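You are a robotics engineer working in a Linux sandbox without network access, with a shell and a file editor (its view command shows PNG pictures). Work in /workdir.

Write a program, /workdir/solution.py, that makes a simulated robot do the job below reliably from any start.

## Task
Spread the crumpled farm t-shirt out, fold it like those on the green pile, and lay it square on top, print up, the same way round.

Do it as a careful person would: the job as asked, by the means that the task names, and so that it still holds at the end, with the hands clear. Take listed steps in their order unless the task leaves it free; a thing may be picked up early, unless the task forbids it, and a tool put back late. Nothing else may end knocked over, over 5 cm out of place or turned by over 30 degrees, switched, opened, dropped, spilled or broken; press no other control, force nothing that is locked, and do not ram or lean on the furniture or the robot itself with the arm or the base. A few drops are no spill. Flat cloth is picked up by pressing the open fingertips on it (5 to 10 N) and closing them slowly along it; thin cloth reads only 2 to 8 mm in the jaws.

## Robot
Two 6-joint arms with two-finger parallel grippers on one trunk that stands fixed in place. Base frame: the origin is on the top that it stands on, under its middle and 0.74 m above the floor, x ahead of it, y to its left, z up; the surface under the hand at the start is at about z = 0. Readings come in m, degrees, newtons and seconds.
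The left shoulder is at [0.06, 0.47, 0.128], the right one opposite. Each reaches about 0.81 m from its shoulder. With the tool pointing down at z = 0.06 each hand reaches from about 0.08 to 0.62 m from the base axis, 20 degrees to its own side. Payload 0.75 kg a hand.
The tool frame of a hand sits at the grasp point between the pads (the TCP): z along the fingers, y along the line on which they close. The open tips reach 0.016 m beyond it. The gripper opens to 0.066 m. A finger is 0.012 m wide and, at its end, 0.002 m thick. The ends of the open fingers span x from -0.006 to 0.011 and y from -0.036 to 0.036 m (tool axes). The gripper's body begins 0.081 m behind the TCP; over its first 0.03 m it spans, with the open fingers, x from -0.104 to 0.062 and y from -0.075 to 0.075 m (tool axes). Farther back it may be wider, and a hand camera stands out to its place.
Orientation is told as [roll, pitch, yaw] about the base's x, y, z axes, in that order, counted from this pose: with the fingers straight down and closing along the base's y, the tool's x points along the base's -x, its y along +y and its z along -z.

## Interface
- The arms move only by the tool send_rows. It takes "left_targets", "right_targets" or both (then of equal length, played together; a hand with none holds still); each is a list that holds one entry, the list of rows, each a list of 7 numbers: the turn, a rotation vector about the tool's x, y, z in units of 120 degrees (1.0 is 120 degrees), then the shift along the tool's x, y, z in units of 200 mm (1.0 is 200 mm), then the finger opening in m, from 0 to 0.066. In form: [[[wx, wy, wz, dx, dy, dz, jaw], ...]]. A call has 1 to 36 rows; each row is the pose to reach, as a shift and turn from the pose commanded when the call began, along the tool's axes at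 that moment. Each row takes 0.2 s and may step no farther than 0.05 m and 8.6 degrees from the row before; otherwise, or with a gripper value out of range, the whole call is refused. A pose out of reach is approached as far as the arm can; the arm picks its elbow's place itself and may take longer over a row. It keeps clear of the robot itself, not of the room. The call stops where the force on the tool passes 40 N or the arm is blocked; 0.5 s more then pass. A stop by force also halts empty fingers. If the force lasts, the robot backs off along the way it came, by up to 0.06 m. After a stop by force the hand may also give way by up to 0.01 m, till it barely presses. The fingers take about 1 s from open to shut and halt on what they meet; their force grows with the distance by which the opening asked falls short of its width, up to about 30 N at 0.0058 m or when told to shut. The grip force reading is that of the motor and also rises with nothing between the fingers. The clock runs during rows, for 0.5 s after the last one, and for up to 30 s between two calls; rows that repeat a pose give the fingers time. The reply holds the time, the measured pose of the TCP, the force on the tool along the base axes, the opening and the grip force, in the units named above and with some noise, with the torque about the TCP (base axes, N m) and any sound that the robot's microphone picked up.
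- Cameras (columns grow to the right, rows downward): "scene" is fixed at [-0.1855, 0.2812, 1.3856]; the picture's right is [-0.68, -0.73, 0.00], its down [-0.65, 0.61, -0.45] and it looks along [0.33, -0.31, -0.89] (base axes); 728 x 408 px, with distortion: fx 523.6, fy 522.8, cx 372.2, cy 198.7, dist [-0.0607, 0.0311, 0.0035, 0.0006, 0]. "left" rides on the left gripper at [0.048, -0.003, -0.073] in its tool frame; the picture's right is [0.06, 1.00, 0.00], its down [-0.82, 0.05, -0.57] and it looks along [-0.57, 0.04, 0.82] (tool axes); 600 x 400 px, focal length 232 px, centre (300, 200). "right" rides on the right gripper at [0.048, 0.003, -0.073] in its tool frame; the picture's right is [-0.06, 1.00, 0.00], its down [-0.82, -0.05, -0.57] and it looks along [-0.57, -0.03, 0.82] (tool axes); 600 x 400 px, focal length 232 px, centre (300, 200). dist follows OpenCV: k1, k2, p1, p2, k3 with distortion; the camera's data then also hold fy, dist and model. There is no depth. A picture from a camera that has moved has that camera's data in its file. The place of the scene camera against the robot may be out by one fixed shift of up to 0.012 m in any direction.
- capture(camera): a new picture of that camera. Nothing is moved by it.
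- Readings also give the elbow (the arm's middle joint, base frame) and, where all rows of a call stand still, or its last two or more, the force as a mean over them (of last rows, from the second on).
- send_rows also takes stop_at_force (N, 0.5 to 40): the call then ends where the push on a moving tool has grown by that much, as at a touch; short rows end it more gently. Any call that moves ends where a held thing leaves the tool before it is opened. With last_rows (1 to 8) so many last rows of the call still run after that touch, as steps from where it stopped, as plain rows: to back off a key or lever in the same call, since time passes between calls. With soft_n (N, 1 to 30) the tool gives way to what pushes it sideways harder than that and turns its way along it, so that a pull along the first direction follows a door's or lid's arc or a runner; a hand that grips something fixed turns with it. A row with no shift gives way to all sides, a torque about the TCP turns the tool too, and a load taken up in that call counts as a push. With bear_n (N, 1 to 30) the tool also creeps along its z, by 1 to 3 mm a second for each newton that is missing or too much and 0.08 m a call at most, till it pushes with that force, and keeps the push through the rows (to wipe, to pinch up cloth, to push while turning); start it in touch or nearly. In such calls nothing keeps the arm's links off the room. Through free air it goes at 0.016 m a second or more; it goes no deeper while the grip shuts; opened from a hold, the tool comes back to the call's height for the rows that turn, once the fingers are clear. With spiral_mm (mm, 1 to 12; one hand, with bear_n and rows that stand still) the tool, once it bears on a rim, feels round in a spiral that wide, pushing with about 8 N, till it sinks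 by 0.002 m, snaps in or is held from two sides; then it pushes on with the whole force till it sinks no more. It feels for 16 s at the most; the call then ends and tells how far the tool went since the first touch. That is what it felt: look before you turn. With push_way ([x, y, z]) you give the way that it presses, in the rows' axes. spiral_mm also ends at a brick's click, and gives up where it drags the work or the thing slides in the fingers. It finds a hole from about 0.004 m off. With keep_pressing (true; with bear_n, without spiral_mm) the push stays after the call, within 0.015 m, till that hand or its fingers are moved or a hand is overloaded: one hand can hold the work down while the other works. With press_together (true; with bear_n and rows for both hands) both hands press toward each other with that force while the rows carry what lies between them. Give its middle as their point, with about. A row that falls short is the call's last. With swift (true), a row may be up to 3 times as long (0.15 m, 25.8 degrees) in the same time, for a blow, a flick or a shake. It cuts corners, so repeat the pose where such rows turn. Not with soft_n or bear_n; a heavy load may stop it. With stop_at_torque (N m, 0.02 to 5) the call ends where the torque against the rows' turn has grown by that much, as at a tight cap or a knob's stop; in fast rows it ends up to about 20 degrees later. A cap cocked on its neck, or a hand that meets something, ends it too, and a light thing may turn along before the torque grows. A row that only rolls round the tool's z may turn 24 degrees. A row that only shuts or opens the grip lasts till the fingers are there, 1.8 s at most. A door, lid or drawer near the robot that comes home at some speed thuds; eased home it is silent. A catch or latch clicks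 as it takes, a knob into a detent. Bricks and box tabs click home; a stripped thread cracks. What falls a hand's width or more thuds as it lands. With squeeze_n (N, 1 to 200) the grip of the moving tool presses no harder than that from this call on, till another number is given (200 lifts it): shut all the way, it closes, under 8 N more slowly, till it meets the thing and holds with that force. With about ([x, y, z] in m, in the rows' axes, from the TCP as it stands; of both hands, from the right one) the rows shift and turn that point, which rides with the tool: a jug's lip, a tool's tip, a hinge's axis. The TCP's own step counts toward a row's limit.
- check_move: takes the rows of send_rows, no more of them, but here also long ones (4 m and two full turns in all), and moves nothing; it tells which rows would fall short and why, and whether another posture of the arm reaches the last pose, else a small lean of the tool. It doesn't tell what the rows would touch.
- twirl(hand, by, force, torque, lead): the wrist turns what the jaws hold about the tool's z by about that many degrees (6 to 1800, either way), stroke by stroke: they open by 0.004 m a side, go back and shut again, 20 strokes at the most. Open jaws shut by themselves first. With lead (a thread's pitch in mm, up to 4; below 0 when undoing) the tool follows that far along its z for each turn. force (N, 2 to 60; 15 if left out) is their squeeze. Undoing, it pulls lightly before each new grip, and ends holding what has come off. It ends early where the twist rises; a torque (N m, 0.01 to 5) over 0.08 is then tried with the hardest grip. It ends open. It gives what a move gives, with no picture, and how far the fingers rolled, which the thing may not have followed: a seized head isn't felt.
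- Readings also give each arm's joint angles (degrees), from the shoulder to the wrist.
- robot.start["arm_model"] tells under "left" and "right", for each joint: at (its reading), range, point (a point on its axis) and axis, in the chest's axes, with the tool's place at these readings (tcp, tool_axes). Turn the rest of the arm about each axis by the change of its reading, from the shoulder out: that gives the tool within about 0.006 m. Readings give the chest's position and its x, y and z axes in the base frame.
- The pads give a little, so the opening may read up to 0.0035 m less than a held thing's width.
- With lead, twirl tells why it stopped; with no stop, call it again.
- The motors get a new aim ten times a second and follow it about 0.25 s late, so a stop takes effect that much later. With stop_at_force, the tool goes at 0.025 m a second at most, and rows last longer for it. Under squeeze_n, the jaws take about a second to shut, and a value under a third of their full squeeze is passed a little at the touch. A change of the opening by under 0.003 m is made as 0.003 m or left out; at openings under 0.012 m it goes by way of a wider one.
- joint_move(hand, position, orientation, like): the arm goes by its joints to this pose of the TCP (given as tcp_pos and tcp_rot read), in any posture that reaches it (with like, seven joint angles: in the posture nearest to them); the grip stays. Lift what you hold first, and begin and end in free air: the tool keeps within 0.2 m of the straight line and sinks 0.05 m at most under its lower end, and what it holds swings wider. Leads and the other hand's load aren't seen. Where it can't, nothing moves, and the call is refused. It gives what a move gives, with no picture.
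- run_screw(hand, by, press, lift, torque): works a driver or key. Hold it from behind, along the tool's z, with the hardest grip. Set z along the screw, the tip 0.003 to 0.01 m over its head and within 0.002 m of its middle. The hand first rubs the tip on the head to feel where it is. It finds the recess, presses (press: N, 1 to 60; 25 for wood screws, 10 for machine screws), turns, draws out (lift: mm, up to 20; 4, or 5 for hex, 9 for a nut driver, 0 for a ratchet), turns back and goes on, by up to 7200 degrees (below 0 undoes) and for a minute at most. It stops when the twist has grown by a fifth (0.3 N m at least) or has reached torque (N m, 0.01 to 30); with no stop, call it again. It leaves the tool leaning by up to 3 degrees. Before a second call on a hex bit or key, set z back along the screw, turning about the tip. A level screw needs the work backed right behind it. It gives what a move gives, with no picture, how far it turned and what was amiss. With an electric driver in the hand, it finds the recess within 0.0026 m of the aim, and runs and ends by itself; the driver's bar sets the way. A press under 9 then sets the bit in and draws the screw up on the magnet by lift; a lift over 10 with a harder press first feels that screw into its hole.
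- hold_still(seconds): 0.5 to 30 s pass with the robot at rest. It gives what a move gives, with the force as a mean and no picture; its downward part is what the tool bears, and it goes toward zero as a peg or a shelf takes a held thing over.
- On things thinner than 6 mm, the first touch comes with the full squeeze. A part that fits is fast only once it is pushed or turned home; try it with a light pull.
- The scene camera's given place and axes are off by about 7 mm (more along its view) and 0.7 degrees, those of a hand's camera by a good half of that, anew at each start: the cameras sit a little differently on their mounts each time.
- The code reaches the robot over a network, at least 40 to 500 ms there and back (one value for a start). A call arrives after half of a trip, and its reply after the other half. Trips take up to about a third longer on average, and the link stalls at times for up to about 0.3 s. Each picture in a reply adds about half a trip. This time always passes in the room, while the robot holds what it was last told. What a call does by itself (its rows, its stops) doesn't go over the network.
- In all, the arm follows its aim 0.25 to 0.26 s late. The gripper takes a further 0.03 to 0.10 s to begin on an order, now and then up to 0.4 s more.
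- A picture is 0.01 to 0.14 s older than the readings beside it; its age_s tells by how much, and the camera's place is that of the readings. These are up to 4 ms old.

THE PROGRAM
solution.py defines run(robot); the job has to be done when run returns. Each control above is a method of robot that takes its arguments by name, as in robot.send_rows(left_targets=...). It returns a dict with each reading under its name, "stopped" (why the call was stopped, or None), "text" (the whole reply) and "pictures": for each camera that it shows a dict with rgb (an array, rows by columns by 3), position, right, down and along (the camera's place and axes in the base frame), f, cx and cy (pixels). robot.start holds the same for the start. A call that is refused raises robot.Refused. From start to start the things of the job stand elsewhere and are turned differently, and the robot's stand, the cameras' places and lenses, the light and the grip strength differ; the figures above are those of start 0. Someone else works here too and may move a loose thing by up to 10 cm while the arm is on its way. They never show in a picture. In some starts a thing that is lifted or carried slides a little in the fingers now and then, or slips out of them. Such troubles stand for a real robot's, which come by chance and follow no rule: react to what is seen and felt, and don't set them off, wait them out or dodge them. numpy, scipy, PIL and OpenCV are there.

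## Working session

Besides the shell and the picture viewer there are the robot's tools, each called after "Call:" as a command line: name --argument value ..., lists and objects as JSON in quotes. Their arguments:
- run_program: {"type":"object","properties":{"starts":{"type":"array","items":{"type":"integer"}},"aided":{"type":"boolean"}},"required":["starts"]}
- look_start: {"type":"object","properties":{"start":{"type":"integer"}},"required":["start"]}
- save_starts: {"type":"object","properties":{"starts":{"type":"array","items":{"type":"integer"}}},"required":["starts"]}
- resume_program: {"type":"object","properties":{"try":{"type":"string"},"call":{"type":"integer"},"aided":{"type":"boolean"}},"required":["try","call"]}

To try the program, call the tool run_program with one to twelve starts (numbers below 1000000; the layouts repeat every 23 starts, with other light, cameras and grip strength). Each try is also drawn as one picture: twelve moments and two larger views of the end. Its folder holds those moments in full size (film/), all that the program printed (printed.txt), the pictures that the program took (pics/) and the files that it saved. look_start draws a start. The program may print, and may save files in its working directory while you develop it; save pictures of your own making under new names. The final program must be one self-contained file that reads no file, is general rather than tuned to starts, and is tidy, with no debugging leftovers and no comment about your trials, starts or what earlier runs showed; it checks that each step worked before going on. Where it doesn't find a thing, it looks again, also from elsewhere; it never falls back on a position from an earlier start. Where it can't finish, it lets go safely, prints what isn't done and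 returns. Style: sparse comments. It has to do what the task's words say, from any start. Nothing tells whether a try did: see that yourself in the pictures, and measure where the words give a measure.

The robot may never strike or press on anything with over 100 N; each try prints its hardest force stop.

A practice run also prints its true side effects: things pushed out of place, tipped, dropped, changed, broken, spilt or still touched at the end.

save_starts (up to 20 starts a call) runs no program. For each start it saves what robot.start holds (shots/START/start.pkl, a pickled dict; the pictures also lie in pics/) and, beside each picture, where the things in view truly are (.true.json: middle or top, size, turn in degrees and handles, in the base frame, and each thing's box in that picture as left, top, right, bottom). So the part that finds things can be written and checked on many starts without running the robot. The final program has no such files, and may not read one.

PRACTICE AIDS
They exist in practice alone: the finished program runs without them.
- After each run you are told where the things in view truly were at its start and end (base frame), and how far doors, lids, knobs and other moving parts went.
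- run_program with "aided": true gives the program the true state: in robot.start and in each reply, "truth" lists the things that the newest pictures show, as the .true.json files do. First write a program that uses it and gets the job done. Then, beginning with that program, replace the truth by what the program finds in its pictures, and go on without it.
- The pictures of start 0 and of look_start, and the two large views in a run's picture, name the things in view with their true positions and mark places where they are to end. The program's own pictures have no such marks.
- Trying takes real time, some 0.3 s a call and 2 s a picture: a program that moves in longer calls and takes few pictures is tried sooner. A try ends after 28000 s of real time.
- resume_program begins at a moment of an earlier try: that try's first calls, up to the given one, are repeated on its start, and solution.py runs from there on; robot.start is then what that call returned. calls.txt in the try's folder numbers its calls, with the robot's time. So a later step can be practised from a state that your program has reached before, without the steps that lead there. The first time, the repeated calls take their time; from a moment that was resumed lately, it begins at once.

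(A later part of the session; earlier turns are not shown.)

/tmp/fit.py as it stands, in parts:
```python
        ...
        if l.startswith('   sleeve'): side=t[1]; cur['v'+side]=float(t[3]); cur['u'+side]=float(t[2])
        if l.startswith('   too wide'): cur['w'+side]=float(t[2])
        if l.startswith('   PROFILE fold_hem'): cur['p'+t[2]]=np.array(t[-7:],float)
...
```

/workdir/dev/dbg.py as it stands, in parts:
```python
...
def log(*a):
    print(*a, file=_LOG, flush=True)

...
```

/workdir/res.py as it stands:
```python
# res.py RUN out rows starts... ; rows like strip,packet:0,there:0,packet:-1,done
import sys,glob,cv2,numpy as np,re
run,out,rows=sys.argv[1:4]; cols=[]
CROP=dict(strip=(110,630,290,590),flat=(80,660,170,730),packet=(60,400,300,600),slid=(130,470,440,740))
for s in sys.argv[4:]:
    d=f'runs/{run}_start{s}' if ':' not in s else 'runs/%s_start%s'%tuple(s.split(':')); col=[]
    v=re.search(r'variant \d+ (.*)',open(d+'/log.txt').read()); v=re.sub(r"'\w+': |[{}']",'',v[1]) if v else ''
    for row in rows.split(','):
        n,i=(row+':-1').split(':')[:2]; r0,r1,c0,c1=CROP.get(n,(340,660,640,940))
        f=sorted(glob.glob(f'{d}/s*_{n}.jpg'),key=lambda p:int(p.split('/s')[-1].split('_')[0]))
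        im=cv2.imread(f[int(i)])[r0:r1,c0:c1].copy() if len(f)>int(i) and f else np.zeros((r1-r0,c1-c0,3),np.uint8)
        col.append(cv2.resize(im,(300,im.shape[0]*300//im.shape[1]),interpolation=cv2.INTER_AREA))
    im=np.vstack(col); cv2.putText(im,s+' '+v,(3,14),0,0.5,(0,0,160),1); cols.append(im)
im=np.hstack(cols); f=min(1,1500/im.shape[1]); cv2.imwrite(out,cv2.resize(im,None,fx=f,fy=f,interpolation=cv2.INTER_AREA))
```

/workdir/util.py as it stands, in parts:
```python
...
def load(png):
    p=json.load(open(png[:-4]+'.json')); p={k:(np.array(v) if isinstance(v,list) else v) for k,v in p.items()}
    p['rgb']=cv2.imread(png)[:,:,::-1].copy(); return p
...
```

Call:
run_program --starts '[1000,1001,1002,1003,1004,1005,1006,1007,1008,1009,1010,1011]' --aided true

```text
start 1000: the program ran to its end; ended at 354 s after 190 calls; force stops 0; side effects: none; picture: runs/025_start1000/film.png
truly, at the start (base frame, m): green farm t-shirt middle [0.226, 0.226, 0.036], its own corners (two of the hem, then the upper outer ends) [[0.204, 0.206, 0.002], [0.229, 0.255, 0.002], [0.222, 0.314, 0.001], [0.266, 0.18, 0.001]], the middle of its top edge [0.221, 0.269, 0.056], 17% lying open; castings tin middle [0.552, -0.46, 0.37], turned -82.0 degrees; castings tin middle [0.544, -0.388, 0.37], turned -83.0 degrees; castings tin middle [0.551, -0.316, 0.37], turned -94.0 degrees; castings tin middle [0.545, -0.244, 0.37], turned -99.0 degrees; worm tea bottle middle [0.548, 0.14, 0.395], turned -90.0 degrees; castings tin middle [0.551, -0.172, 0.37], turned -91.0 degrees; folded green t-shirt middle [0.153, -0.233, 0.031], turned -89.0 degrees; worm tea bottle middle [0.549, 0.08, 0.395], turned -99.0 degrees; folded green t-shirt middle [0.151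, -0.23, 0.01], turned -91.0 degrees; worm tea bottle middle [0.546, -0.1, 0.395], turned -82.0 degrees
truly, at the end (base frame, m): green farm t-shirt middle [0.124, -0.233, 0.054], its own corners (two of the hem, then the upper outer ends) [[0.204, -0.177, 0.045], [0.163, -0.361, 0.009], [0.103, -0.267, 0.046], [0.129, -0.216, 0.049]], the middle of its top edge [0.263, -0.209, 0.045], 33% lying open; castings tin middle [0.552, -0.46, 0.37], turned -82.0 degrees; castings tin middle [0.544, -0.388, 0.37], turned -83.0 degrees; folded green t-shirt middle [0.153, -0.233, 0.031], turned -89.0 degrees; folded green t-shirt middle [0.151, -0.23, 0.01], turned -91.0 degrees; castings tin middle [0.551, -0.316, 0.37], turned -94.0 degrees; castings tin middle [0.545, -0.244, 0.37], turned -99.0 degrees; castings tin middle [0.551, -0.172, 0.37], turned -91.0 degrees
Not done: its edges are not over the pile's; it is not square on the pile; something sticks out of it

start 1001: the program ran to its end; ended at 447 s after 232 calls; force stops 0; side effects: none; picture: runs/025_start1001/film.png
truly, at the start (base frame, m): green farm t-shirt middle [0.166, 0.166, 0.036], its own corners (two of the hem, then the upper outer ends) [[0.16, 0.137, 0.002], [0.152, 0.192, 0.002], [0.111, 0.236, 0.001], [0.225, 0.153, 0.001]], the middle of its top edge [0.136, 0.198, 0.056], 17% lying open; castings tin middle [0.552, -0.46, 0.37], turned -82.0 degrees; castings tin middle [0.544, -0.388, 0.37], turned -83.0 degrees; castings tin middle [0.551, -0.316, 0.37], turned -94.0 degrees; castings tin middle [0.545, -0.244, 0.37], turned -99.0 degrees; castings tin middle [0.551, -0.172, 0.37], turned -91.0 degrees; folded green t-shirt middle [0.153, -0.233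, 0.031], turned -89.0 degrees; folded green t-shirt middle [0.151, -0.23, 0.01], turned -91.0 degrees; worm tea bottle middle [0.546, -0.1, 0.395], turned -82.0 degrees
truly, at the end (base frame, m): green farm t-shirt middle [0.133, -0.225, 0.057], its own corners (two of the hem, then the upper outer ends) [[0.216, -0.201, 0.057], [0.176, -0.34, 0.047], [0.148, -0.17, 0.07], [0.119, -0.201, 0.058]], the middle of its top edge [0.265, -0.203, 0.043], 29% lying open; castings tin middle [0.544, -0.388, 0.37], turned -83.0 degrees; castings tin middle [0.552, -0.46, 0.37], turned -82.0 degrees; folded green t-shirt middle [0.153, -0.233, 0.031], turned -89.0 degrees; castings tin middle [0.551, -0.316, 0.37], turned -94.0 degrees; folded green t-shirt middle [0.151, -0.23, 0.01], turned -91.0 degrees; castings tin middle [0.545, -0.244, 0.37], turned -99.0 degrees; castings tin middle [0.551, -0.172, 0.37], turned -91.0 degrees
Not done: its edges are not over the pile's; it is not in the middle of the pile; something sticks out of it; it is not smooth on the pile

start 1002: the program ran to its end; ended at 278 s after 140 calls; force stops 0; side effects: none; picture: runs/025_start1002/film.png
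truly, at the start (base frame, m): green farm t-shirt middle [0.206, 0.208, 0.036], its own corners (two of the hem, then the upper outer ends) [[0.192, 0.181, 0.002], [0.199, 0.236, 0.002], [0.172, 0.29, 0.001], [0.259, 0.179, 0.001]], the middle of its top edge [0.186, 0.247, 0.056], 17% lying open; castings tin middle [0.552, -0.46, 0.37], turned -82.0 degrees; castings tin middle [0.544, -0.388, 0.37], turned -83.0 degrees; castings tin middle [0.551, -0.316, 0.37], turned -94.0 degrees; castings tin middle [0.545, -0.244, 0.37], turned -99.0 degrees; castings tin middle [0.551, -0.172, 0.37], turned -91.0 degrees; folded green t-shirt middle [0.153, -0.233, 0.031], turned -89.0 degrees; folded green t-shirt middle [0.151, -0.23, 0.01], turned -91.0 degrees
truly, at the end (base frame, m): green farm t-shirt middle [0.132, -0.236, 0.057], its own corners (two of the hem, then the upper outer ends) [[0.206, -0.194, 0.056], [0.204, -0.298, 0.056], [0.135, -0.211, 0.055], [0.146, -0.202, 0.051]], the middle of its top edge [0.255, -0.24, 0.043], 27% lying open; castings tin middle [0.552, -0.46, 0.37], turned -82.0 degrees; castings tin middle [0.544, -0.388, 0.37], turned -83.0 degrees; folded green t-shirt middle [0.153, -0.233, 0.031], turned -89.0 degrees; castings tin middle [0.551, -0.316, 0.37], turned -94.0 degrees; folded green t-shirt middle [0.151, -0.23, 0.01], turned -91.0 degrees; castings tin middle [0.545, -0.244, 0.37], turned -99.0 degrees; castings tin middle [0.551, -0.172, 0.37], turned -91.0 degrees
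Not done: it is not in the middle of the pile

start 1003: the program ran to its end; ended at 347 s after 179 calls; force stops 0; side effects: none; picture: runs/025_start1003/film.png
truly, at the start (base frame, m): green farm t-shirt middle [0.229, 0.176, 0.036], its own corners (two of the hem, then the upper outer ends) [[0.21, 0.153, 0.002], [0.229, 0.205, 0.002], [0.216, 0.263, 0.001], [0.274, 0.135, 0.001]], the middle of its top edge [0.219, 0.218, 0.056], 17% lying open; castings tin middle [0.552, -0.46, 0.37], turned -82.0 degrees; castings tin middle [0.544, -0.388, 0.37], turned -83.0 degrees; castings tin middle [0.551, -0.316, 0.37], turned -94.0 degrees; castings tin middle [0.545, -0.244, 0.37], turned -99.0 degrees; worm tea bottle middle [0.548, 0.14, 0.395], turned -90.0 degrees; castings tin middle [0.551, -0.172, 0.37], turned -91.0 degrees; folded green t-shirt middle [0.153, -0.233, 0.031], turned -89.0 degrees; folded green t-shirt middle [0.151, -0.23, 0.01], turned -91.0 degrees; worm tea bottle middle [0.549, 0.08, 0.395], turned -99.0 degrees; worm tea bottle middle [0.546, -0.1, 0.395], turned -82.0 degrees
truly, at the end (base frame, m): green farm t-shirt middle [0.129, -0.23, 0.056], its own corners (two of the hem, then the upper outer ends) [[0.206, -0.207, 0.049], [0.199, -0.274, 0.057], [0.145, -0.21, 0.065], [0.129, -0.213, 0.053]], the middle of its top edge [0.255, -0.226, 0.043], 29% lying open; castings tin middle [0.552, -0.46, 0.37], turned -82.0 degrees; castings tin middle [0.544, -0.388, 0.37], turned -83.0 degrees; folded green t-shirt middle [0.153, -0.233, 0.031], turned -89.0 degrees; castings tin middle [0.551, -0.316, 0.37], turned -94.0 degrees; folded green t-shirt middle [0.151, -0.23, 0.01], turned -91.0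 degrees; castings tin middle [0.545, -0.244, 0.37], turned -99.0 degrees; castings tin middle [0.551, -0.172, 0.37], turned -91.0 degrees
Not done: it is not square on the pile

start 1004: the program ran to its end; ended at 318 s after 162 calls; force stops 0; side effects: none; picture: runs/025_start1004/film.png
truly, at the start (base frame, m): green farm t-shirt middle [0.135, 0.247, 0.036], its own corners (two of the hem, then the upper outer ends) [[0.122, 0.219, 0.002], [0.127, 0.274, 0.002], [0.099, 0.327, 0.001], [0.189, 0.219, 0.001]], the middle of its top edge [0.114, 0.285, 0.056], 17% lying open; castings tin middle [0.552, -0.46, 0.37], turned -82.0 degrees; castings tin middle [0.544, -0.388, 0.37], turned -83.0 degrees; castings tin middle [0.551, -0.316, 0.37], turned -94.0 degrees; worm tea bottle middle [0.548, 0.14, 0.395], turned -90.0 degrees; castings tin middle [0.545, -0.244, 0.37], turned -99.0 degrees; worm tea bottle middle [0.549, 0.08, 0.395], turned -99.0 degrees; castings tin middle [0.551, -0.172, 0.37], turned -91.0 degrees; folded green t-shirt middle [0.153, -0.233, 0.031], turned -89.0 degrees; worm tea bottle middle [0.547, 0.02, 0.395], turned -95.0 degrees; folded green t-shirt middle [0.151, -0.23, 0.01], turned -91.0 degrees; worm tea bottle middle [0.546, -0.1, 0.395], turned -82.0 degrees
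truly, at the end (base frame, m): green farm t-shirt middle [0.127, -0.235, 0.055], its own corners (two of the hem, then the upper outer ends) [[0.188, -0.189, 0.06], [0.185, -0.306, 0.049], [0.165, -0.207, 0.066], [0.142, -0.234, 0.046]], the middle of its top edge [0.261, -0.239, 0.043], 31% lying open; castings tin middle [0.544, -0.388, 0.37], turned -83.0 degrees; castings tin middle [0.552, -0.46, 0.37], turned -82.0 degrees; folded green t-shirt middle [0.153, -0.233, 0.031], turned -89.0 degrees; castings tin middle [0.551, -0.316, 0.37], turned -94.0 degrees; folded green t-shirt middle [0.151, -0.23, 0.01], turned -91.0 degrees; castings tin middle [0.545, -0.244, 0.37], turned -99.0 degrees; castings tin middle [0.551, -0.172, 0.37], turned -91.0 degrees
The shirt lies folded on the pile.

start 1005: the program ran to its end; ended at 304 s after 161 calls; force stops 0; side effects: none; picture: runs/025_start1005/film.png
truly, at the start (base frame, m): green farm t-shirt middle [0.208, 0.131, 0.036], its own corners (two of the hem, then the upper outer ends) [[0.189, 0.108, 0.002], [0.208, 0.16, 0.002], [0.193, 0.218, 0.001], [0.254, 0.091, 0.001]], the middle of its top edge [0.197, 0.173, 0.056], 17% lying open; castings tin middle [0.552, -0.46, 0.37], turned -82.0 degrees; castings tin middle [0.544, -0.388, 0.37], turned -83.0 degrees; castings tin middle [0.551, -0.316, 0.37], turned -94.0 degrees; worm tea bottle middle [0.548, 0.14, 0.395], turned -90.0 degrees; castings tin middle [0.545, -0.244, 0.37], turned -99.0 degrees; worm tea bottle middle [0.549, 0.08, 0.395], turned -99.0 degrees; castings tin middle [0.551, -0.172, 0.37], turned -91.0 degrees; folded green t-shirt middle [0.153, -0.233, 0.031], turned -89.0 degrees; worm tea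 bottle middle [0.547, 0.02, 0.395], turned -95.0 degrees; folded green t-shirt middle [0.151, -0.23, 0.01], turned -91.0 degrees; worm tea bottle middle [0.546, -0.1, 0.395], turned -82.0 degrees
truly, at the end (base frame, m): green farm t-shirt middle [0.131, -0.231, 0.058], its own corners (two of the hem, then the upper outer ends) [[0.195, -0.196, 0.055], [0.199, -0.292, 0.054], [0.154, -0.195, 0.074], [0.178, -0.233, 0.052]], the middle of its top edge [0.259, -0.22, 0.043], 28% lying open; castings tin middle [0.544, -0.388, 0.37], turned -83.0 degrees; castings tin middle [0.552, -0.46, 0.37], turned -82.0 degrees; folded green t-shirt middle [0.153, -0.233, 0.031], turned -89.0 degrees; castings tin middle [0.551, -0.316, 0.37], turned -94.0 degrees; folded green t-shirt middle [0.151, -0.23, 0.01], turned -91.0 degrees; castings tin middle [0.545, -0.244, 0.37], turned -99.0 degrees; castings tin middle [0.551, -0.172, 0.37], turned -91.0 degrees
The shirt lies folded on the pile.

start 1006: the program ran to its end; ended at 343 s after 174 calls; force stops 0; side effects: none; picture: runs/025_start1006/film.png
truly, at the start (base frame, m): green farm t-shirt middle [0.225, 0.185, 0.036], its own corners (two of the hem, then the upper outer ends) [[0.211, 0.158, 0.002], [0.218, 0.213, 0.002], [0.19, 0.266, 0.001], [0.279, 0.157, 0.001]], the middle of its top edge [0.204, 0.224, 0.056], 18% lying open; castings tin middle [0.552, -0.46, 0.37], turned -82.0 degrees; castings tin middle [0.544, -0.388, 0.37], turned -83.0 degrees; castings tin middle [0.551, -0.316, 0.37], turned -94.0 degrees; worm tea bottle middle [0.548, 0.14, 0.395], turned -90.0 degrees; castings tin middle [0.545, -0.244, 0.37], turned -99.0 degrees; worm tea bottle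 middle [0.549, 0.08, 0.395], turned -99.0 degrees; castings tin middle [0.551, -0.172, 0.37], turned -91.0 degrees; folded green t-shirt middle [0.153, -0.233, 0.031], turned -89.0 degrees; worm tea bottle middle [0.547, 0.02, 0.395], turned -95.0 degrees; folded green t-shirt middle [0.151, -0.23, 0.01], turned -91.0 degrees; worm tea bottle middle [0.546, -0.1, 0.395], turned -82.0 degrees
truly, at the end (base frame, m): green farm t-shirt middle [0.141, -0.246, 0.055], its own corners (two of the hem, then the upper outer ends) [[0.233, -0.289, 0.05], [0.201, -0.353, 0.049], [0.182, -0.249, 0.06], [0.165, -0.233, 0.051]], the middle of its top edge [0.253, -0.217, 0.048], 30% lying open; castings tin middle [0.544, -0.388, 0.37], turned -83.0 degrees; castings tin middle [0.552, -0.46, 0.37], turned -82.0 degrees; folded green t-shirt middle [0.153, -0.233, 0.031], turned -89.0 degrees; folded green t-shirt middle [0.151, -0.23, 0.01], turned -91.0 degrees; castings tin middle [0.551, -0.316, 0.37], turned -94.0 degrees; castings tin middle [0.545, -0.244, 0.37], turned -99.0 degrees; castings tin middle [0.551, -0.172, 0.37], turned -91.0 degrees
Not done: its edges are not over the pile's; it is not square on the pile; it is wider than the pile; something sticks out of it

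start 1007: the program ran to its end; ended at 405 s after 218 calls; force stops 0; side effects: none; picture: runs/025_start1007/film.png
truly, at the start (base frame, m): green farm t-shirt middle [0.266, 0.244, 0.036], its own corners (two of the hem, then the upper outer ends) [[0.252, 0.217, 0.002], [0.259, 0.272, 0.002], [0.232, 0.326, 0.001], [0.319, 0.215, 0.001]], the middle of its top edge [0.246, 0.283, 0.056], 17% lying open; castings tin middle [0.602, -0.46, 0.37], turned -82.0 degrees; castings tin middle [0.594, -0.388, 0.37], turned -83.0 degrees; castings tin middle [0.601, -0.316, 0.37], turned -94.0 degrees; castings tin middle [0.595, -0.244, 0.37], turned -99.0 degrees; folded green t-shirt middle [0.203, -0.233, 0.031], turned -89.0 degrees; folded green t-shirt middle [0.201, -0.23, 0.01], turned -91.0 degrees; castings tin middle [0.601, -0.172, 0.37], turned -91.0 degrees; worm tea bottle middle [0.598, 0.14, 0.395], turned -90.0 degrees
truly, at the end (base frame, m): green farm t-shirt middle [0.203, -0.221, 0.058], its own corners (two of the hem, then the upper outer ends) [[0.279, -0.196, 0.047], [0.3, -0.25, 0.064], [0.228, -0.203, 0.047], [0.152, -0.162, 0.06]], the middle of its top edge [0.314, -0.228, 0.055], 26% lying open; folded green t-shirt middle [0.202, -0.232, 0.031], turned -89.0 degrees; folded green t-shirt middle [0.201, -0.229, 0.01], turned -92.0 degrees; castings tin middle [0.602, -0.46, 0.37], turned -82.0 degrees; castings tin middle [0.594, -0.388, 0.37], turned -83.0 degrees; castings tin middle [0.601, -0.316, 0.37], turned -94.0 degrees; castings tin middle [0.595, -0.244, 0.37], turned -99.0 degrees
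Not done: its edges are not over the pile's; it is not square on the pile

start 1008: the program ran to its end; ended at 321 s after 141 calls; force stops 0; side effects: none; picture: runs/025_start1008/film.png
truly, at the start (base frame, m): green farm t-shirt middle [0.145, 0.22, 0.036], its own corners (two of the hem, then the upper outer ends) [[0.134, 0.192, 0.002], [0.135, 0.248, 0.002], [0.103, 0.298, 0.001], [0.201, 0.197, 0.001]], the middle of its top edge [0.121, 0.257, 0.056], 17% lying open; castings tin middle [0.552, -0.46, 0.37], turned -82.0 degrees; castings tin middle [0.544, -0.388, 0.37], turned -83.0 degrees; castings tin middle [0.551, -0.316, 0.37], turned -94.0 degrees; castings tin middle [0.545, -0.244, 0.37], turned -99.0 degrees; worm tea bottle middle [0.548, 0.14, 0.395], turned -90.0 degrees; castings tin middle [0.551, -0.172, 0.37], turned -91.0 degrees; folded green t-shirt middle [0.153, -0.233, 0.031], turned -89.0 degrees; folded green t-shirt middle [0.151, -0.23, 0.01], turned -91.0 degrees; worm tea bottle middle [0.549, 0.08, 0.395], turned -99.0 degrees
truly, at the end (base frame, m): green farm t-shirt middle [0.129, -0.224, 0.056], its own corners (two of the hem, then the upper outer ends) [[0.215, -0.18, 0.045], [0.197, -0.304, 0.058], [0.163, -0.189, 0.065], [0.138, -0.223, 0.053]], the middle of its top edge [0.254, -0.213, 0.043], 28% lying open; castings tin middle [0.552, -0.46, 0.37], turned -82.0 degrees; castings tin middle [0.544, -0.388, 0.37], turned -83.0 degrees; folded green t-shirt middle [0.151, -0.23, 0.031], turned -90.0 degrees; castings tin middle [0.551, -0.316, 0.37], turned -94.0 degrees; folded green t-shirt middle [0.149, -0.228, 0.01], turned -93.0 degrees; castings tin middle [0.545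, -0.244, 0.37], turned -99.0 degrees; castings tin middle [0.551, -0.172, 0.37], turned -91.0 degrees
Not done: its edges are not over the pile's; something sticks out of it

start 1009: the program ran to its end; ended at 291 s after 156 calls; force stops 0; side effects: none; picture: runs/025_start1009/film.png
truly, at the start (base frame, m): green farm t-shirt middle [0.255, 0.212, 0.036], its own corners (two of the hem, then the upper outer ends) [[0.234, 0.19, 0.002], [0.256, 0.24, 0.002], [0.245, 0.299, 0.001], [0.298, 0.169, 0.001]], the middle of its top edge [0.246, 0.254, 0.056], 17% lying open; folded green t-shirt middle [0.203, -0.233, 0.031], turned -89.0 degrees; folded green t-shirt middle [0.201, -0.23, 0.01], turned -91.0 degrees; worm tea bottle middle [0.598, 0.14, 0.395], turned -90.0 degrees; worm tea bottle middle [0.599, 0.08, 0.395], turned -99.0 degrees
truly, at the end (base frame, m): green farm t-shirt middle [0.182, -0.233, 0.057], its own corners (two of the hem, then the upper outer ends) [[0.231, -0.188, 0.063], [0.238, -0.28, 0.062], [0.219, -0.211, 0.072], [0.175, -0.221, 0.059]], the middle of its top edge [0.313, -0.222, 0.043], 29% lying open; folded green t-shirt middle [0.203, -0.233, 0.031], turned -89.0 degrees; folded green t-shirt middle [0.201, -0.23, 0.01], turned -91.0 degrees
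The shirt lies folded on the pile.

start 1010: the program ran to its end; ended at 310 s after 151 calls; force stops 0; side effects: none; picture: runs/025_start1010/film.png
truly, at the start (base frame, m): green farm t-shirt middle [0.233, 0.218, 0.036], its own corners (two of the hem, then the upper outer ends) [[0.216, 0.193, 0.002], [0.231, 0.246, 0.002], [0.212, 0.303, 0.001], [0.282, 0.181, 0.001]], the middle of its top edge [0.219, 0.259, 0.056], 17% lying open; worm tea bottle middle [0.548, 0.14, 0.395], turned -90.0 degrees; worm tea bottle middle [0.549, 0.08, 0.395], turned -99.0 degrees; castings tin middle [0.551, -0.172, 0.37], turned -91.0 degrees; folded green t-shirt middle [0.153, -0.233, 0.031], turned -89.0 degrees; folded green t-shirt middle [0.151, -0.23, 0.01], turned -91.0 degrees; worm tea bottle middle [0.547, 0.02, 0.395], turned -95.0 degrees
truly, at the end (base frame, m): green farm t-shirt middle [0.131, -0.236, 0.056], its own corners (two of the hem, then the upper outer ends) [[0.196, -0.197, 0.046], [0.202, -0.306, 0.052], [0.151, -0.233, 0.046], [0.177, -0.192, 0.053]], the middle of its top edge [0.264, -0.234, 0.043], 30% lying open; folded green t-shirt middle [0.153, -0.233, 0.031], turned -89.0 degrees; folded green t-shirt middle [0.151, -0.23, 0.01], turned -91.0 degrees; castings tin middle [0.551, -0.172, 0.37], turned -91.0 degrees
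The shirt lies folded on the pile.

start 1011: the program ran to its end; ended at 277 s after 144 calls; force stops 0; side effects: none; picture: runs/025_start1011/film.png
truly, at the start (base frame, m): green farm t-shirt middle [0.269, 0.183, 0.036], its own corners (two of the hem, then the upper outer ends) [[0.248, 0.162, 0.002], [0.272, 0.212, 0.002], [0.263, 0.271, 0.001], [0.311, 0.139, 0.001]], the middle of its top edge [0.262, 0.226, 0.056], 17% lying open; castings tin middle [0.602, -0.46, 0.37], turned -82.0 degrees; castings tin middle [0.594, -0.388, 0.37], turned -83.0 degrees; castings tin middle [0.601, -0.316, 0.37], turned -94.0 degrees; castings tin middle [0.595, -0.244, 0.37], turned -99.0 degrees; folded green t-shirt middle [0.203, -0.233, 0.031], turned -89.0 degrees; folded green t-shirt middle [0.201, -0.23, 0.01], turned -91.0 degrees; castings tin middle [0.601, -0.172, 0.37], turned -91.0 degrees; worm tea bottle middle [0.597, 0.02, 0.395], turned -95.0 degrees
truly, at the end (base frame, m): green farm t-shirt middle [0.175, -0.241, 0.058], its own corners (two of the hem, then the upper outer ends) [[0.246, -0.179, 0.051], [0.249, -0.305, 0.052], [0.205, -0.185, 0.076], [0.174, -0.285, 0.055]], the middle of its top edge [0.3, -0.241, 0.043], 25% lying open; folded green t-shirt middle [0.203, -0.233, 0.031], turned -89.0 degrees; folded green t-shirt middle [0.201, -0.229, 0.01], turned -91.0 degrees; castings tin middle [0.594, -0.388, 0.37], turned -83.0 degrees; castings tin middle [0.602, -0.46, 0.37], turned -82.0 degrees; castings tin middle [0.601, -0.316, 0.37], turned -94.0 degrees; castings tin middle [0.595, -0.244, 0.37], turned -99.0 degrees; castings tin middle [0.601, -0.172, 0.37], turned -91.0 degrees
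Not done: it is not in the middle of the pile
```

```bash
cd /workdir; python /tmp/fit.py | grep ^025; python truth.py 025 $(seq 1000 1011); python res.py 025 /tmp/r25.jpg strip,packet,done $(seq 1000 1011); grep -h -E "too wide|half 0" runs/025_start*/log.txt | tr -s ' \n' ' ' | sed 's/sleeve 1/\nR/g; s/sleeve -1/| L/g; s/too wide//g'
```

```text
025_start1000 R 188   -3 [83 69 85 88 90 95 90] L 233    0 [112 106  96  89  85  84  80] S 178 P 207 aside    2 like 0.87 top 42
025_start1001 R 238    2 [63 85 92 92 90 88 83] L 228   -3 [64 76 77 76 71 70 67] S 161 P 189 aside    9 like 0.95 top 47
025_start1002 R 248   -5 [58 69 83 82 80 78 73] L 189    3 [71 79 82 82 82 85 81] S 161 P 180 aside  -17 like 0.94 top 49
025_start1003 R 234    3 [72 84 91 88 87 84 76] L 233    0 [61 70 73 74 75 78 79] S 161 P 179 aside  -13 like 0.96 top 42
025_start1004 R 193    6 [64 84 84 87 87 87 84] L 186    3 [65 77 82 83 83 83 81] S 166 P 196 aside    1 like 0.95 top 39
025_start1005 R 209   -0 [69 79 85 86 86 86 86] L 230  -18 [56 65 69 68 67 67 65] S 151 P 169 aside   -3 like 0.95 top 48
025_start1006 R 206    4 [61 68 84 88 89 88 85] L 232   -0 [77 76 77 77 76 76 74] S 162 P 182 aside   -7 like 0.95 top 53
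025_start1007 R 190    8 [63 76 79 79 79 78 77] L 216    0 [79 89 88 84 84 83 78] S 161 P 177 aside  -11 like 0.92 top 42
025_start1008 R 236   -1 [58 81 83 84 85 85 82] L 182   -4 [101  85  77  78  74  71  73] S 159 P 175 aside   -5 like 0.92 top 55
025_start1009 R 186   10 [64 76 87 90 89 90 88] L 234    1 [55 62 66 68 68 72 74] S 159 P 176 aside   -5 like 0.96 top 44
025_start1010 R 238   -3 [88 83 84 83 82 81 77] L 180    2 [92 84 71 76 76 78 76] S 158 P 179 aside  -11 like 0.96 top 51
025_start1011 R 249   -1 [64 84 88 87 84 81 78] L 248   -4 [52 59 68 71 73 73 69] S 153 P 165 aside   -9 like 0.92 top 60
1000 [0.224 0.207] top 0.042 0.04 open 0.32 0.33 corners FL FR NR NL [[-39, 18], [9, -64], [-5, 10], [-2, 1]] neck [110.  24.] 0.95 [0.008 0.001 6.   ] box [-0.001  0.004  7.332] [0.235 0.197] out 0.027 far left near right [0.02  0.022 0.01  0.032]
1001 [0.221 0.189] top 0.047 0.045 open 0.28 0.29 corners FL FR NR NL [[-28, 11], [-10, -46], [-3, -9], [-9, -7]] neck [112.  30.] 0.86 [0.009 0.017 3.   ] box [0.003 0.005 3.246] [0.225 0.184] out 0.027 far left near right [0.021 0.012 0.003 0.023]
1002 [0.221 0.18 ] top 0.049 0.047 open 0.26 0.27 corners FL FR NR NL [[-26, -21], [-29, -9], [-5, -1], [4, -24]] neck [102.  -7.] 0.92 [ 0.003 -0.02  -3.   ] box [-0.002 -0.003  0.519] [0.222 0.192] out 0.006 far left near right [0.008 0.005 0.005 0.014]
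1003 [0.215 0.179] top 0.042 0.042 open 0.29 0.29 corners FL FR NR NL [[-35, 8], [-21, -23], [-7, 4], [5, -14]] neck [102.   7.] 0.91 [-0.    -0.005 -1.   ] box [-0.004  0.004  4.557] [0.218 0.186] out 0.006 far left near right [0.009 0.016 0.011 0.007]
1004 [0.234 0.196] top 0.039 0.039 open 0.31 0.31 corners FL FR NR NL [[-19, -3], [-33, 4], [13, -3], [-1, -10]] neck [108.  -6.] 0.93 [ 0.008 -0.001 -6.   ] box [-0.003 -0.004 -0.585] [0.233 0.19 ] out 0.009 far left near right [0.014 0.01  0.015 0.013]
1005 [0.22  0.169] top 0.048 0.046 open 0.28 0.28 corners FL FR NR NL [[-35, 11], [-14, -19], [-6, -6], [3, -23]] neck [106.  13.] 0.93 [ 0.008 -0.001 -1.   ] box [-0.001  0.006  1.797] [0.224 0.182] out 0.007 far left near right [0.014 0.013 0.008 0.005]
1006 [0.216 0.182] top 0.053 0.049 open 0.28 0.3 corners FL FR NR NL [[-10, -26], [-67, 36], [-2, -3], [-28, -9]] neck [100.  16.] 0.91 [ 0.004 -0.006  0.   ] box [-0.    -0.008  5.348] [0.221 0.209] out 0.021 far left near right [0.013 0.024 0.005 0.039]
1007 [0.211 0.177] top 0.042 0.05 open 0.27 0.26 corners FL FR NR NL [[-34, 11], [4, -42], [-38, -6], [-14, -23]] neck [112.   4.] 0.94 [ 0.011 -0.014 -4.   ] box [0.001 0.009 7.416] [0.233 0.19 ] out 0.008 far left near right [0.019 0.024 0.008 0.003]
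1008 [0.217 0.175] top 0.055 0.045 open 0.26 0.28 corners FL FR NR NL [[-34, 3], [-27, -24], [4, -15], [-4, -11]] neck [103.  17.] 0.92 [-0.002  0.003 -2.   ] box [-0.003  0.008  0.959] [0.22  0.186] out 0.017 far left near right [ 0.005  0.028  0.009 -0.001]
1009 [0.226 0.176] top 0.044 0.045 open 0.28 0.29 corners FL FR NR NL [[-18, -1], [9, -55], [-2, -2], [9, -24]] neck [110.  11.] 0.92 [0.01 0.   0.  ] box [0.001 0.005 3.916] [0.229 0.189] out 0.004 far left near right [0.021 0.013 0.007 0.009]
1010 [0.222 0.179] top 0.051 0.046 open 0.28 0.3 corners FL FR NR NL [[-33, 3], [-30, 4], [-3, 1], [1, -21]] neck [111.  -1.] 0.91 [ 0.005 -0.017 -4.   ] box [ 0.001 -0.002 -0.935] [0.226 0.197] out 0.008 far left near right [0.013 0.014 0.007 0.013]
1011 [0.213 0.165] top 0.06 0.049 open 0.25 0.25 corners FL FR NR NL [[-29, -33], [-36, -1], [-4, 2], [-6, -23]] neck [97. -8.] 0.89 [-0.002 -0.024 -6.   ] box [-0.003 -0.002  0.316] [0.219 0.196] out 0.004 far left near right [0.003 0.006 0.007 0.011]
 
R 0.333 0.188 half 0.074  0.026  -0.003 | L 0.317 0.233 half 0.068  0.0 
R 0.326 0.238 half 0.074  0.008  0.002 | L 0.315 0.228 half 0.069  -0.003 
R 0.334 0.248 half 0.074  -0.005 | L 0.333 0.189 half 0.076  0.003 
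R 0.33 0.234 half 0.074  0.003 | L 0.318 0.233 half 0.072  0.0 
R 0.334 0.193 half 0.074  0.026  0.006 | L 0.333 0.186 half 0.07  0.003 
R 0.334 0.209 half 0.074  0.025  -0.0 | L 0.31 0.23 half 0.071  -0.018 
R 0.334 0.206 half 0.074  0.028  0.004 | L 0.315 0.232 half 0.069  -0.0 
R 0.334 0.19 half 0.074  0.028  0.008 | L 0.305 0.216 half 0.076  0.005  0.0 
R 0.325 0.236 half 0.074  0.006  -0.001 | L 0.329 0.182 half 0.073  -0.004 
R 0.334 0.186 half 0.074  0.027  0.01 | L 0.32 0.234 half 0.068  0.001 
R 0.326 0.238 half 0.074  -0.003 | L 0.335 0.18 half 0.076  0.011  0.002 
R 0.33 0.249 half 0.074  0.011  -0.001 | L 0.324 0.248 half 0.075  -0.004 
```

View /tmp/r25.jpg

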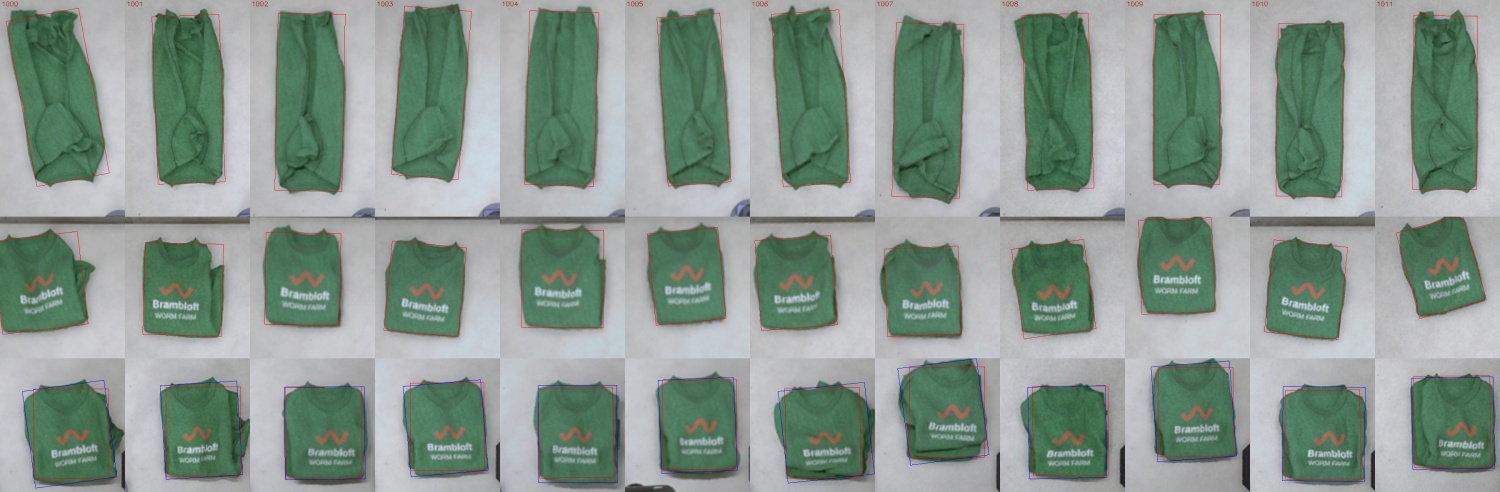

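```bash
cd /workdir; cat > /tmp/neck.py <<'E'
import re,glob,json,numpy as np
np.set_printoptions(suppress=True,linewidth=220)
rows=[]
for d in sorted(glob.glob('/workdir/runs/02[0-9]_start*')):
    try: recs={r['n']:r for r in json.load(open(d+'/recs.json'))}
    except FileNotFoundError: continue
    last=None; pile=None; cur={}
    for l in open(d+'/log.txt'):
        m=re.match(r'#(\d+) pic',l); t=l.split()
        if m:
            last=int(m[1])
            for x in recs[last]['truth'] or []:
                if x['name']=='folded green t-shirt' and x['centre'][2]>0.02: pile=x
        sh=last and [x for x in recs[last]['truth'] or [] if x['name']=='green farm t-shirt']
        if l.startswith('   PROFILE fold_hem'): cur['p'+t[2]]=np.array(t[-7:],float)
        if l.startswith('PACKET') and sh:
            m=re.match(r'PACKET \[(.*?)\] (\S+) \[(.*?)\] beyond (\S+) print \[(.*?)\] (\S+)',l); cur['pr']=np.array(m[5].split(),float); cur['sz']=np.array(m[3].split(),float); cur['bey']=float(m[4])
        if l.startswith('DONE') and sh and 'pr' in cur and 'p-1' in cur:
            sh=sh[0]; A=[np.array(x.split(),float) for x in re.findall(r'\[(.*?)\]',l)]
            c=np.array(sh['corners'])[:,:2]-pile['centre'][:2]
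            neck=np.array(sh['neck'][:2])-pile['centre'][:2]
            r=[cur['p1'][1:4].mean(),cur['p1'][4:6].mean(),cur['p-1'][4:6].mean(),1e3*cur['sz'][1],1e3*cur['bey'],1e3*cur['pr'][1],cur['pr'][2],1e3*A[0][1],A[0][2],1e3*A[1][1],1e3*A[2][1],1e3*neck[1],1e3*(c[:,1].max()+c[:,1].min())/2,1e3*np.ptp(c[:,1]),1e3*(sh['centre'][1]-pile['centre'][1])]
            rows.append(r); print(d.split('/')[-1].ljust(14),np.round(r).astype(int)); cur={}
R=np.array(rows); print('Rhem Rsl Lsl Pw Pbey Paside Pturn Daside Dturn Dbox Dw neck mid truew cen'); print(np.nanmean(R,0).round(1)); print(np.nanstd(R,0).round(1))
R=R[~np.isnan(R).any(1)&(abs(R[:,7])<40)]
def reg(y,cols,name):
    X=np.c_[R[:,cols],np.ones(len(R))]; k=np.linalg.lstsq(X,y,rcond=None)[0]; print(name,k.round(2),'res',(y-X@k).std().round(1))
reg(R[:,11],[7,8],'neck ~ Daside, Dturn'); reg(R[:,11]-R[:,9],[5,6],'neck-box ~ Paside,Pturn'); reg(R[:,11]-R[:,9],[1,2],'neck-box ~ R,L'); reg(R[:,12],[9],'mid~box'); reg(R[:,14],[9],'cen~box')
E
python /tmp/neck.py
```

```text
Traceback (most recent call last):
  File "/tmp/neck.py", line 17, in <module>
    m=re.match(r'PACKET \[(.*?)\] (\S+) \[(.*?)\] beyond (\S+) print \[(.*?)\] (\S+)',l); cur['pr']=np.array(m[5].split(),float); cur['sz']=np.array(m[3].split(),float); cur['bey']=float(m[4])
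                                                                                                             ~^^^
TypeError: 'NoneType' object is not subscriptable
```

```bash
cd /workdir; grep -h -m1 ^PACKET runs/02[0-3]_start1*/log.txt | sed -n '1p;8p;14p;20p'; sed -i "s/m=re.match(r'PACKET .*\$/m=re.match(r'PACKET \\\\[(.*?)\\\\] (\\\\S+) \\\\[(.*?)\\\\] (.*?) print \\\\[(.*?)\\\\] (\\\\S+)',l); cur['pr']=np.array(m[5].split(),float); cur['sz']=np.array(m[3].split(),float); cur['bey']=max(map(float,re.findall(r'-?[\\\\d.]+',m[4])))/" /tmp/neck.py; python /tmp/neck.py
```

```text
PACKET [0.444 0.115] 2.1 [0.201 0.174] beyond [0.005 0.002 0.006] print [ -0.01   -0.012 -13.   ] 0.93 fill 0.99
PACKET [0.448 0.112] -13.4 [0.213 0.174] beyond [0.005 0.002 0.006] print [ 0.006 -0.002 -5.   ] 0.94 fill 1.0
PACKET [0.438 0.161] -5.7 [0.214 0.176] beyond 0.006 print [ 0.003 -0.009 -4.   ] 0.94 fill 0.98
PACKET [0.411 0.146] -5.1 [0.218 0.197] beyond 0.004 print [ 0.     0.006 -3.   ] 0.95 fill 0.97Traceback (most recent call last):
  File "/tmp/neck.py", line 22, in <module>
    r=[cur['p1'][1:4].mean(),cur['p1'][4:6].mean(),cur['p-1'][4:6].mean(),1e3*cur['sz'][1],1e3*cur['bey'],1e3*cur['pr'][1],cur['pr'][2],1e3*A[0][1],A[0][2],1e3*A[1][1],1e3*A[2][1],1e3*neck[1],1e3*(c[:,1].max()+c[:,1].min())/2,1e3*np.ptp(c[:,1]),1e3*(sh['centre'][1]-pile['centre'][1])]
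                                                                                                                                                                            ~^^^
IndexError: list index out of range
```

```bash
cd /workdir; sed -i "s/glob.glob('\/workdir\/runs\/02\[0-9\]_start\*')/glob.glob('\/workdir\/runs\/02[1-9]_start*')/; s/if l.startswith('DONE') and sh and/if l.startswith('DONE') and ' box ' in l and sh and/" /tmp/neck.py; python /tmp/neck.py
```

```text
022_start1     [ 84  80  78 173  19 -12  -6  -9  -4   2 180   1   0 179   1]
022_start11    [ 86  83  68 172   6 -13 -12 -11 -10   1 178 -10   8 172   4]
022_start12    [ 84  80  75 169   4 -11  -4  -5  -4   5 180   0   5 182   8]
022_start14    [ 81  81  71 176   6  -9  -4  -3  -1   3 177  22   7 186   6]
022_start16    [ 79  66  96 183   8 -33  -3 -35  -5   3 198 -31   7 198  -1]
022_start18    [ 78  80  76 169   6 -22  -2 -25  -3   0 197 -29 -10 180  -5]
022_start20    [ 89  82  76 174   6  -4 -11  -5 -11   4 186  -8  -2 181   3]
022_start21    [ 77  71  88 169   6 -28 -11 -31 -10   2 196 -35  -4 168  -3]
022_start22    [ 88  84  71 167   6   0   0   1   3   5 188  13  -2 181  -3]
022_start7     [ 85  82  79 193   7 -13  -5  -4  -2   4 205   7  11 183   5]
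022_start8     [ 84  80  81 170   3 -20  -5 -19  -6   3 190 -12   3 181   4]
023_start0     [ 86  83  82 182   9 -13  -1 -10   0   2 203   1   0 208   1]
023_start10    [ 90  84  73 184   6  -5  -7  -6  -5  -2 203   0 -19 208  -2]
023_start13    [ 83  75  77 175   5  -6  -3 -14  -3  -1 182  -3   9 179   6]
023_start15    [ 92  82  76 194   4  -4  -2  -2  -2  -2 199   5  -5 193   0]
023_start17    [ 96 100  72 197   4   6  -3   9  -1  -3 217  19   5 232 -13]
023_start2     [ 91  86  82 174  11 -16 -10 -11 -12   4 181  -4   6 167   4]
023_start23    [ 86  83  78 176   4 -23  -7 -25  -6  -5 190 -12  -6 191  -6]
023_start3     [ 91  93  70 175   5  -3  -7   5  -5   2 190   9   0 183   2]
023_start4     [ 88  84  72 172   4   2 -10   9  -8   3 181   3   4 172   7]
023_start5     [ 90  86  77 180   3   2  -6   9  -4   3 189  12   5 198   7]
023_start6     [ 96  93  68 181   4  -6  -7  -3  -3   1 177   2   9 181  -1]
025_start1000  [ 81  92  84 207  29   2   7   1   6   4 197  24   4 216   0]
025_start1001  [ 90  89  70 189   4   9  -4  17   3   5 184  30  10 191   8]
025_start1002  [ 78  79  84 180   8 -17  -6 -20  -3  -3 192  -7 -10 167  -3]
025_start1003  [ 88  86  76 179   7 -13  -6  -5  -1   4 186   7   2 200   3]
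025_start1004  [ 85  87  83 196   4   1  -4  -1  -6  -4 190  -6  -3 189  -2]
025_start1005  [ 83  86  67 169   7  -3  -4  -1  -1   6 182  13   8 194   2]
025_start1006  [ 80  88  76 182   6  -7  -1  -6   0  -8 209  16 -23 216 -13]
025_start1007  [ 78  78  84 177  12 -11  -3 -14  -4   9 190   4   8 194  11]
025_start1008  [ 83  85  72 175   5  -5  -7   3  -2   8 186  17   9 177   6]
025_start1009  [ 84  90  70 176   5  -5  -5   0   0   5 189  11   1 187   0]
025_start1010  [ 83  82  77 179   4 -11  -6 -17  -4  -2 197  -1  -1 195  -3]
025_start1011  [ 86  82  73 165   6  -9  -3 -24  -6  -2 196  -8 -12 167  -8]
Rhem Rsl Lsl Pw Pbey Paside Pturn Daside Dturn Dbox Dw neck mid truew cen
[ 85.4  83.6  76.5 178.8   6.9  -8.8  -4.9  -7.4  -3.5   1.6 190.7   1.5   0.5 188.1   0.7]
[ 4.8  6.3  6.2  9.5  4.9  9.2  3.6 11.8  3.9  3.7  9.5 14.6  8.1 15.   5.5]
neck ~ Daside, Dturn [ 0.86  1.43 12.9 ] res 5.8
neck-box ~ Paside,Pturn [ 1.17  0.87 14.45] res 7.9
neck-box ~ R,L [  1.45  -0.37 -93.72] res 9.6
mid~box [ 1.48 -1.97] res 5.9
cen~box [ 1.12 -1.1 ] res 3.7
```

```bash
cd /workdir; for s in $(seq 1000 1011); do grep -hE "^ +(too wide|PROFILE) " runs/025_start$s/log.txt | sed -E 's/\[[^]]*\] +-?[0-9.]+ //; s/  +/ /g' | tr '\n' ';' | sed 's/PROFILE fold_//g; s/too wide//g'; echo; done; cat mont.py; F=""; for s in 1000 1004 1002 1007; do F="$F $(ls runs/025_start$s/s*_held.jpg | tail -1) $(ls runs/025_start$s/s*_fold.jpg | tail -2 | head -1)"; done; python mont.py /tmp/m.jpg 4 430 $F
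```

```text
  0.026;  -0.003; sleeve 1 51 140 106 76 74 75 77; hem 1 83 69 85 88 90 95 90;  0.0; sleeve -1 111 104 95 88 85 84 80; hem -1 112 106 96 89 85 84 80; PROFILE tuck_in -1 96 103 97 90 87 85 81;
  0.008;  0.002; sleeve 1 73 116 81 72 74 75 77; hem 1 63 85 92 92 90 88 83;  -0.003; sleeve -1 79 147 83 70 68 70 71; hem -1 64 76 77 76 71 70 67;
  -0.005; sleeve 1 74 137 100 70 69 69 72; hem 1 58 69 83 82 80 78 73;  0.003; sleeve -1 100 150 113 81 79 85 81; hem -1 71 79 82 82 82 85 81;
  0.003; sleeve 1 75 138 93 73 76 78 72; hem 1 72 84 91 88 87 84 76;  0.0; sleeve -1 78 137 99 70 73 77 78; hem -1 61 70 73 74 75 78 79;
  0.026;  0.006; sleeve 1 80 102 76 65 71 76 79; hem 1 64 84 84 87 87 87 84;  0.003; sleeve -1 110 121 82 82 82 82 83; hem -1 65 77 82 83 83 83 81;
  0.025;  -0.0; sleeve 1 56 143 103 73 71 76 79; hem 1 69 79 85 86 86 86 86;  -0.018; sleeve -1 71 142 94 63 65 66 65; hem -1 56 65 69 68 67 67 65;
  0.028;  0.004; sleeve 1 55 143 91 61 69 75 81; hem 1 61 68 84 88 89 88 85;  -0.0; sleeve -1 110 136 81 75 75 76 74; hem -1 77 76 77 77 76 76 74;
  0.028;  0.008; sleeve 1 53 136 99 67 68 74 74; hem 1 63 76 79 79 79 78 77;  0.005;  0.0; sleeve -1 91 88 85 82 81 82 79; hem -1 79 89 88 84 84 83 78;
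  0.006;  -0.001; sleeve 1 75 128 80 61 62 66 66; hem 1 58 81 83 84 85 85 82;  -0.004; sleeve -1 109 137 99 78 73 70 73; hem -1 101 85 77 78 74 71 73;
  0.027;  0.01; sleeve 1 58 144 88 70 60 78 79; hem 1 64 76 87 90 89 90 88;  0.001; sleeve -1 92 114 67 69 68 72 73; hem -1 55 62 66 68 68 72 74;
  -0.003; sleeve 1 83 120 75 68 70 71 68; hem 1 88 83 84 83 82 81 77;  0.011;  0.002; sleeve -1 90 135 96 73 76 78 75; hem -1 92 84 71 76 76 78 76;
  0.011;  -0.001; sleeve 1 75 123 78 65 70 73 75; hem 1 64 84 88 87 84 81 78;  -0.004; sleeve -1 86 143 84 73 73 73 69; hem -1 52 59 68 71 73 73 69;
import sys, cv2, numpy as np, glob
def mont(files, out, cols=3, w=600):
    ims=[]
    for f in files:
        im=cv2.imread(f) if isinstance(f,str) else f
        h=int(im.shape[0]*w/im.shape[1]); im=cv2.resize(im,(w,h),interpolation=cv2.INTER_AREA if w<im.shape[1] else cv2.INTER_CUBIC)
        if isinstance(f,str): cv2.putText(im,f.split('/')[-1][:-4],(4,16),0,0.5,(0,255,255),1)
        ims.append(im)
    H=max(i.shape[0] for i in ims)
    ims=[np.pad(i,((0,H-i.shape[0]),(0,0),(0,0))) for i in ims]
    while len(ims)%cols: ims.append(np.zeros_like(ims[0]))
    cv2.imwrite(out,np.vstack([np.hstack(ims[i:i+cols]) for i in range(0,len(ims),cols)]),[1,88])
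if __name__=='__main__':
    mont(sys.argv[4:],sys.argv[1],int(sys.argv[2]),int(sys.argv[3]))
```

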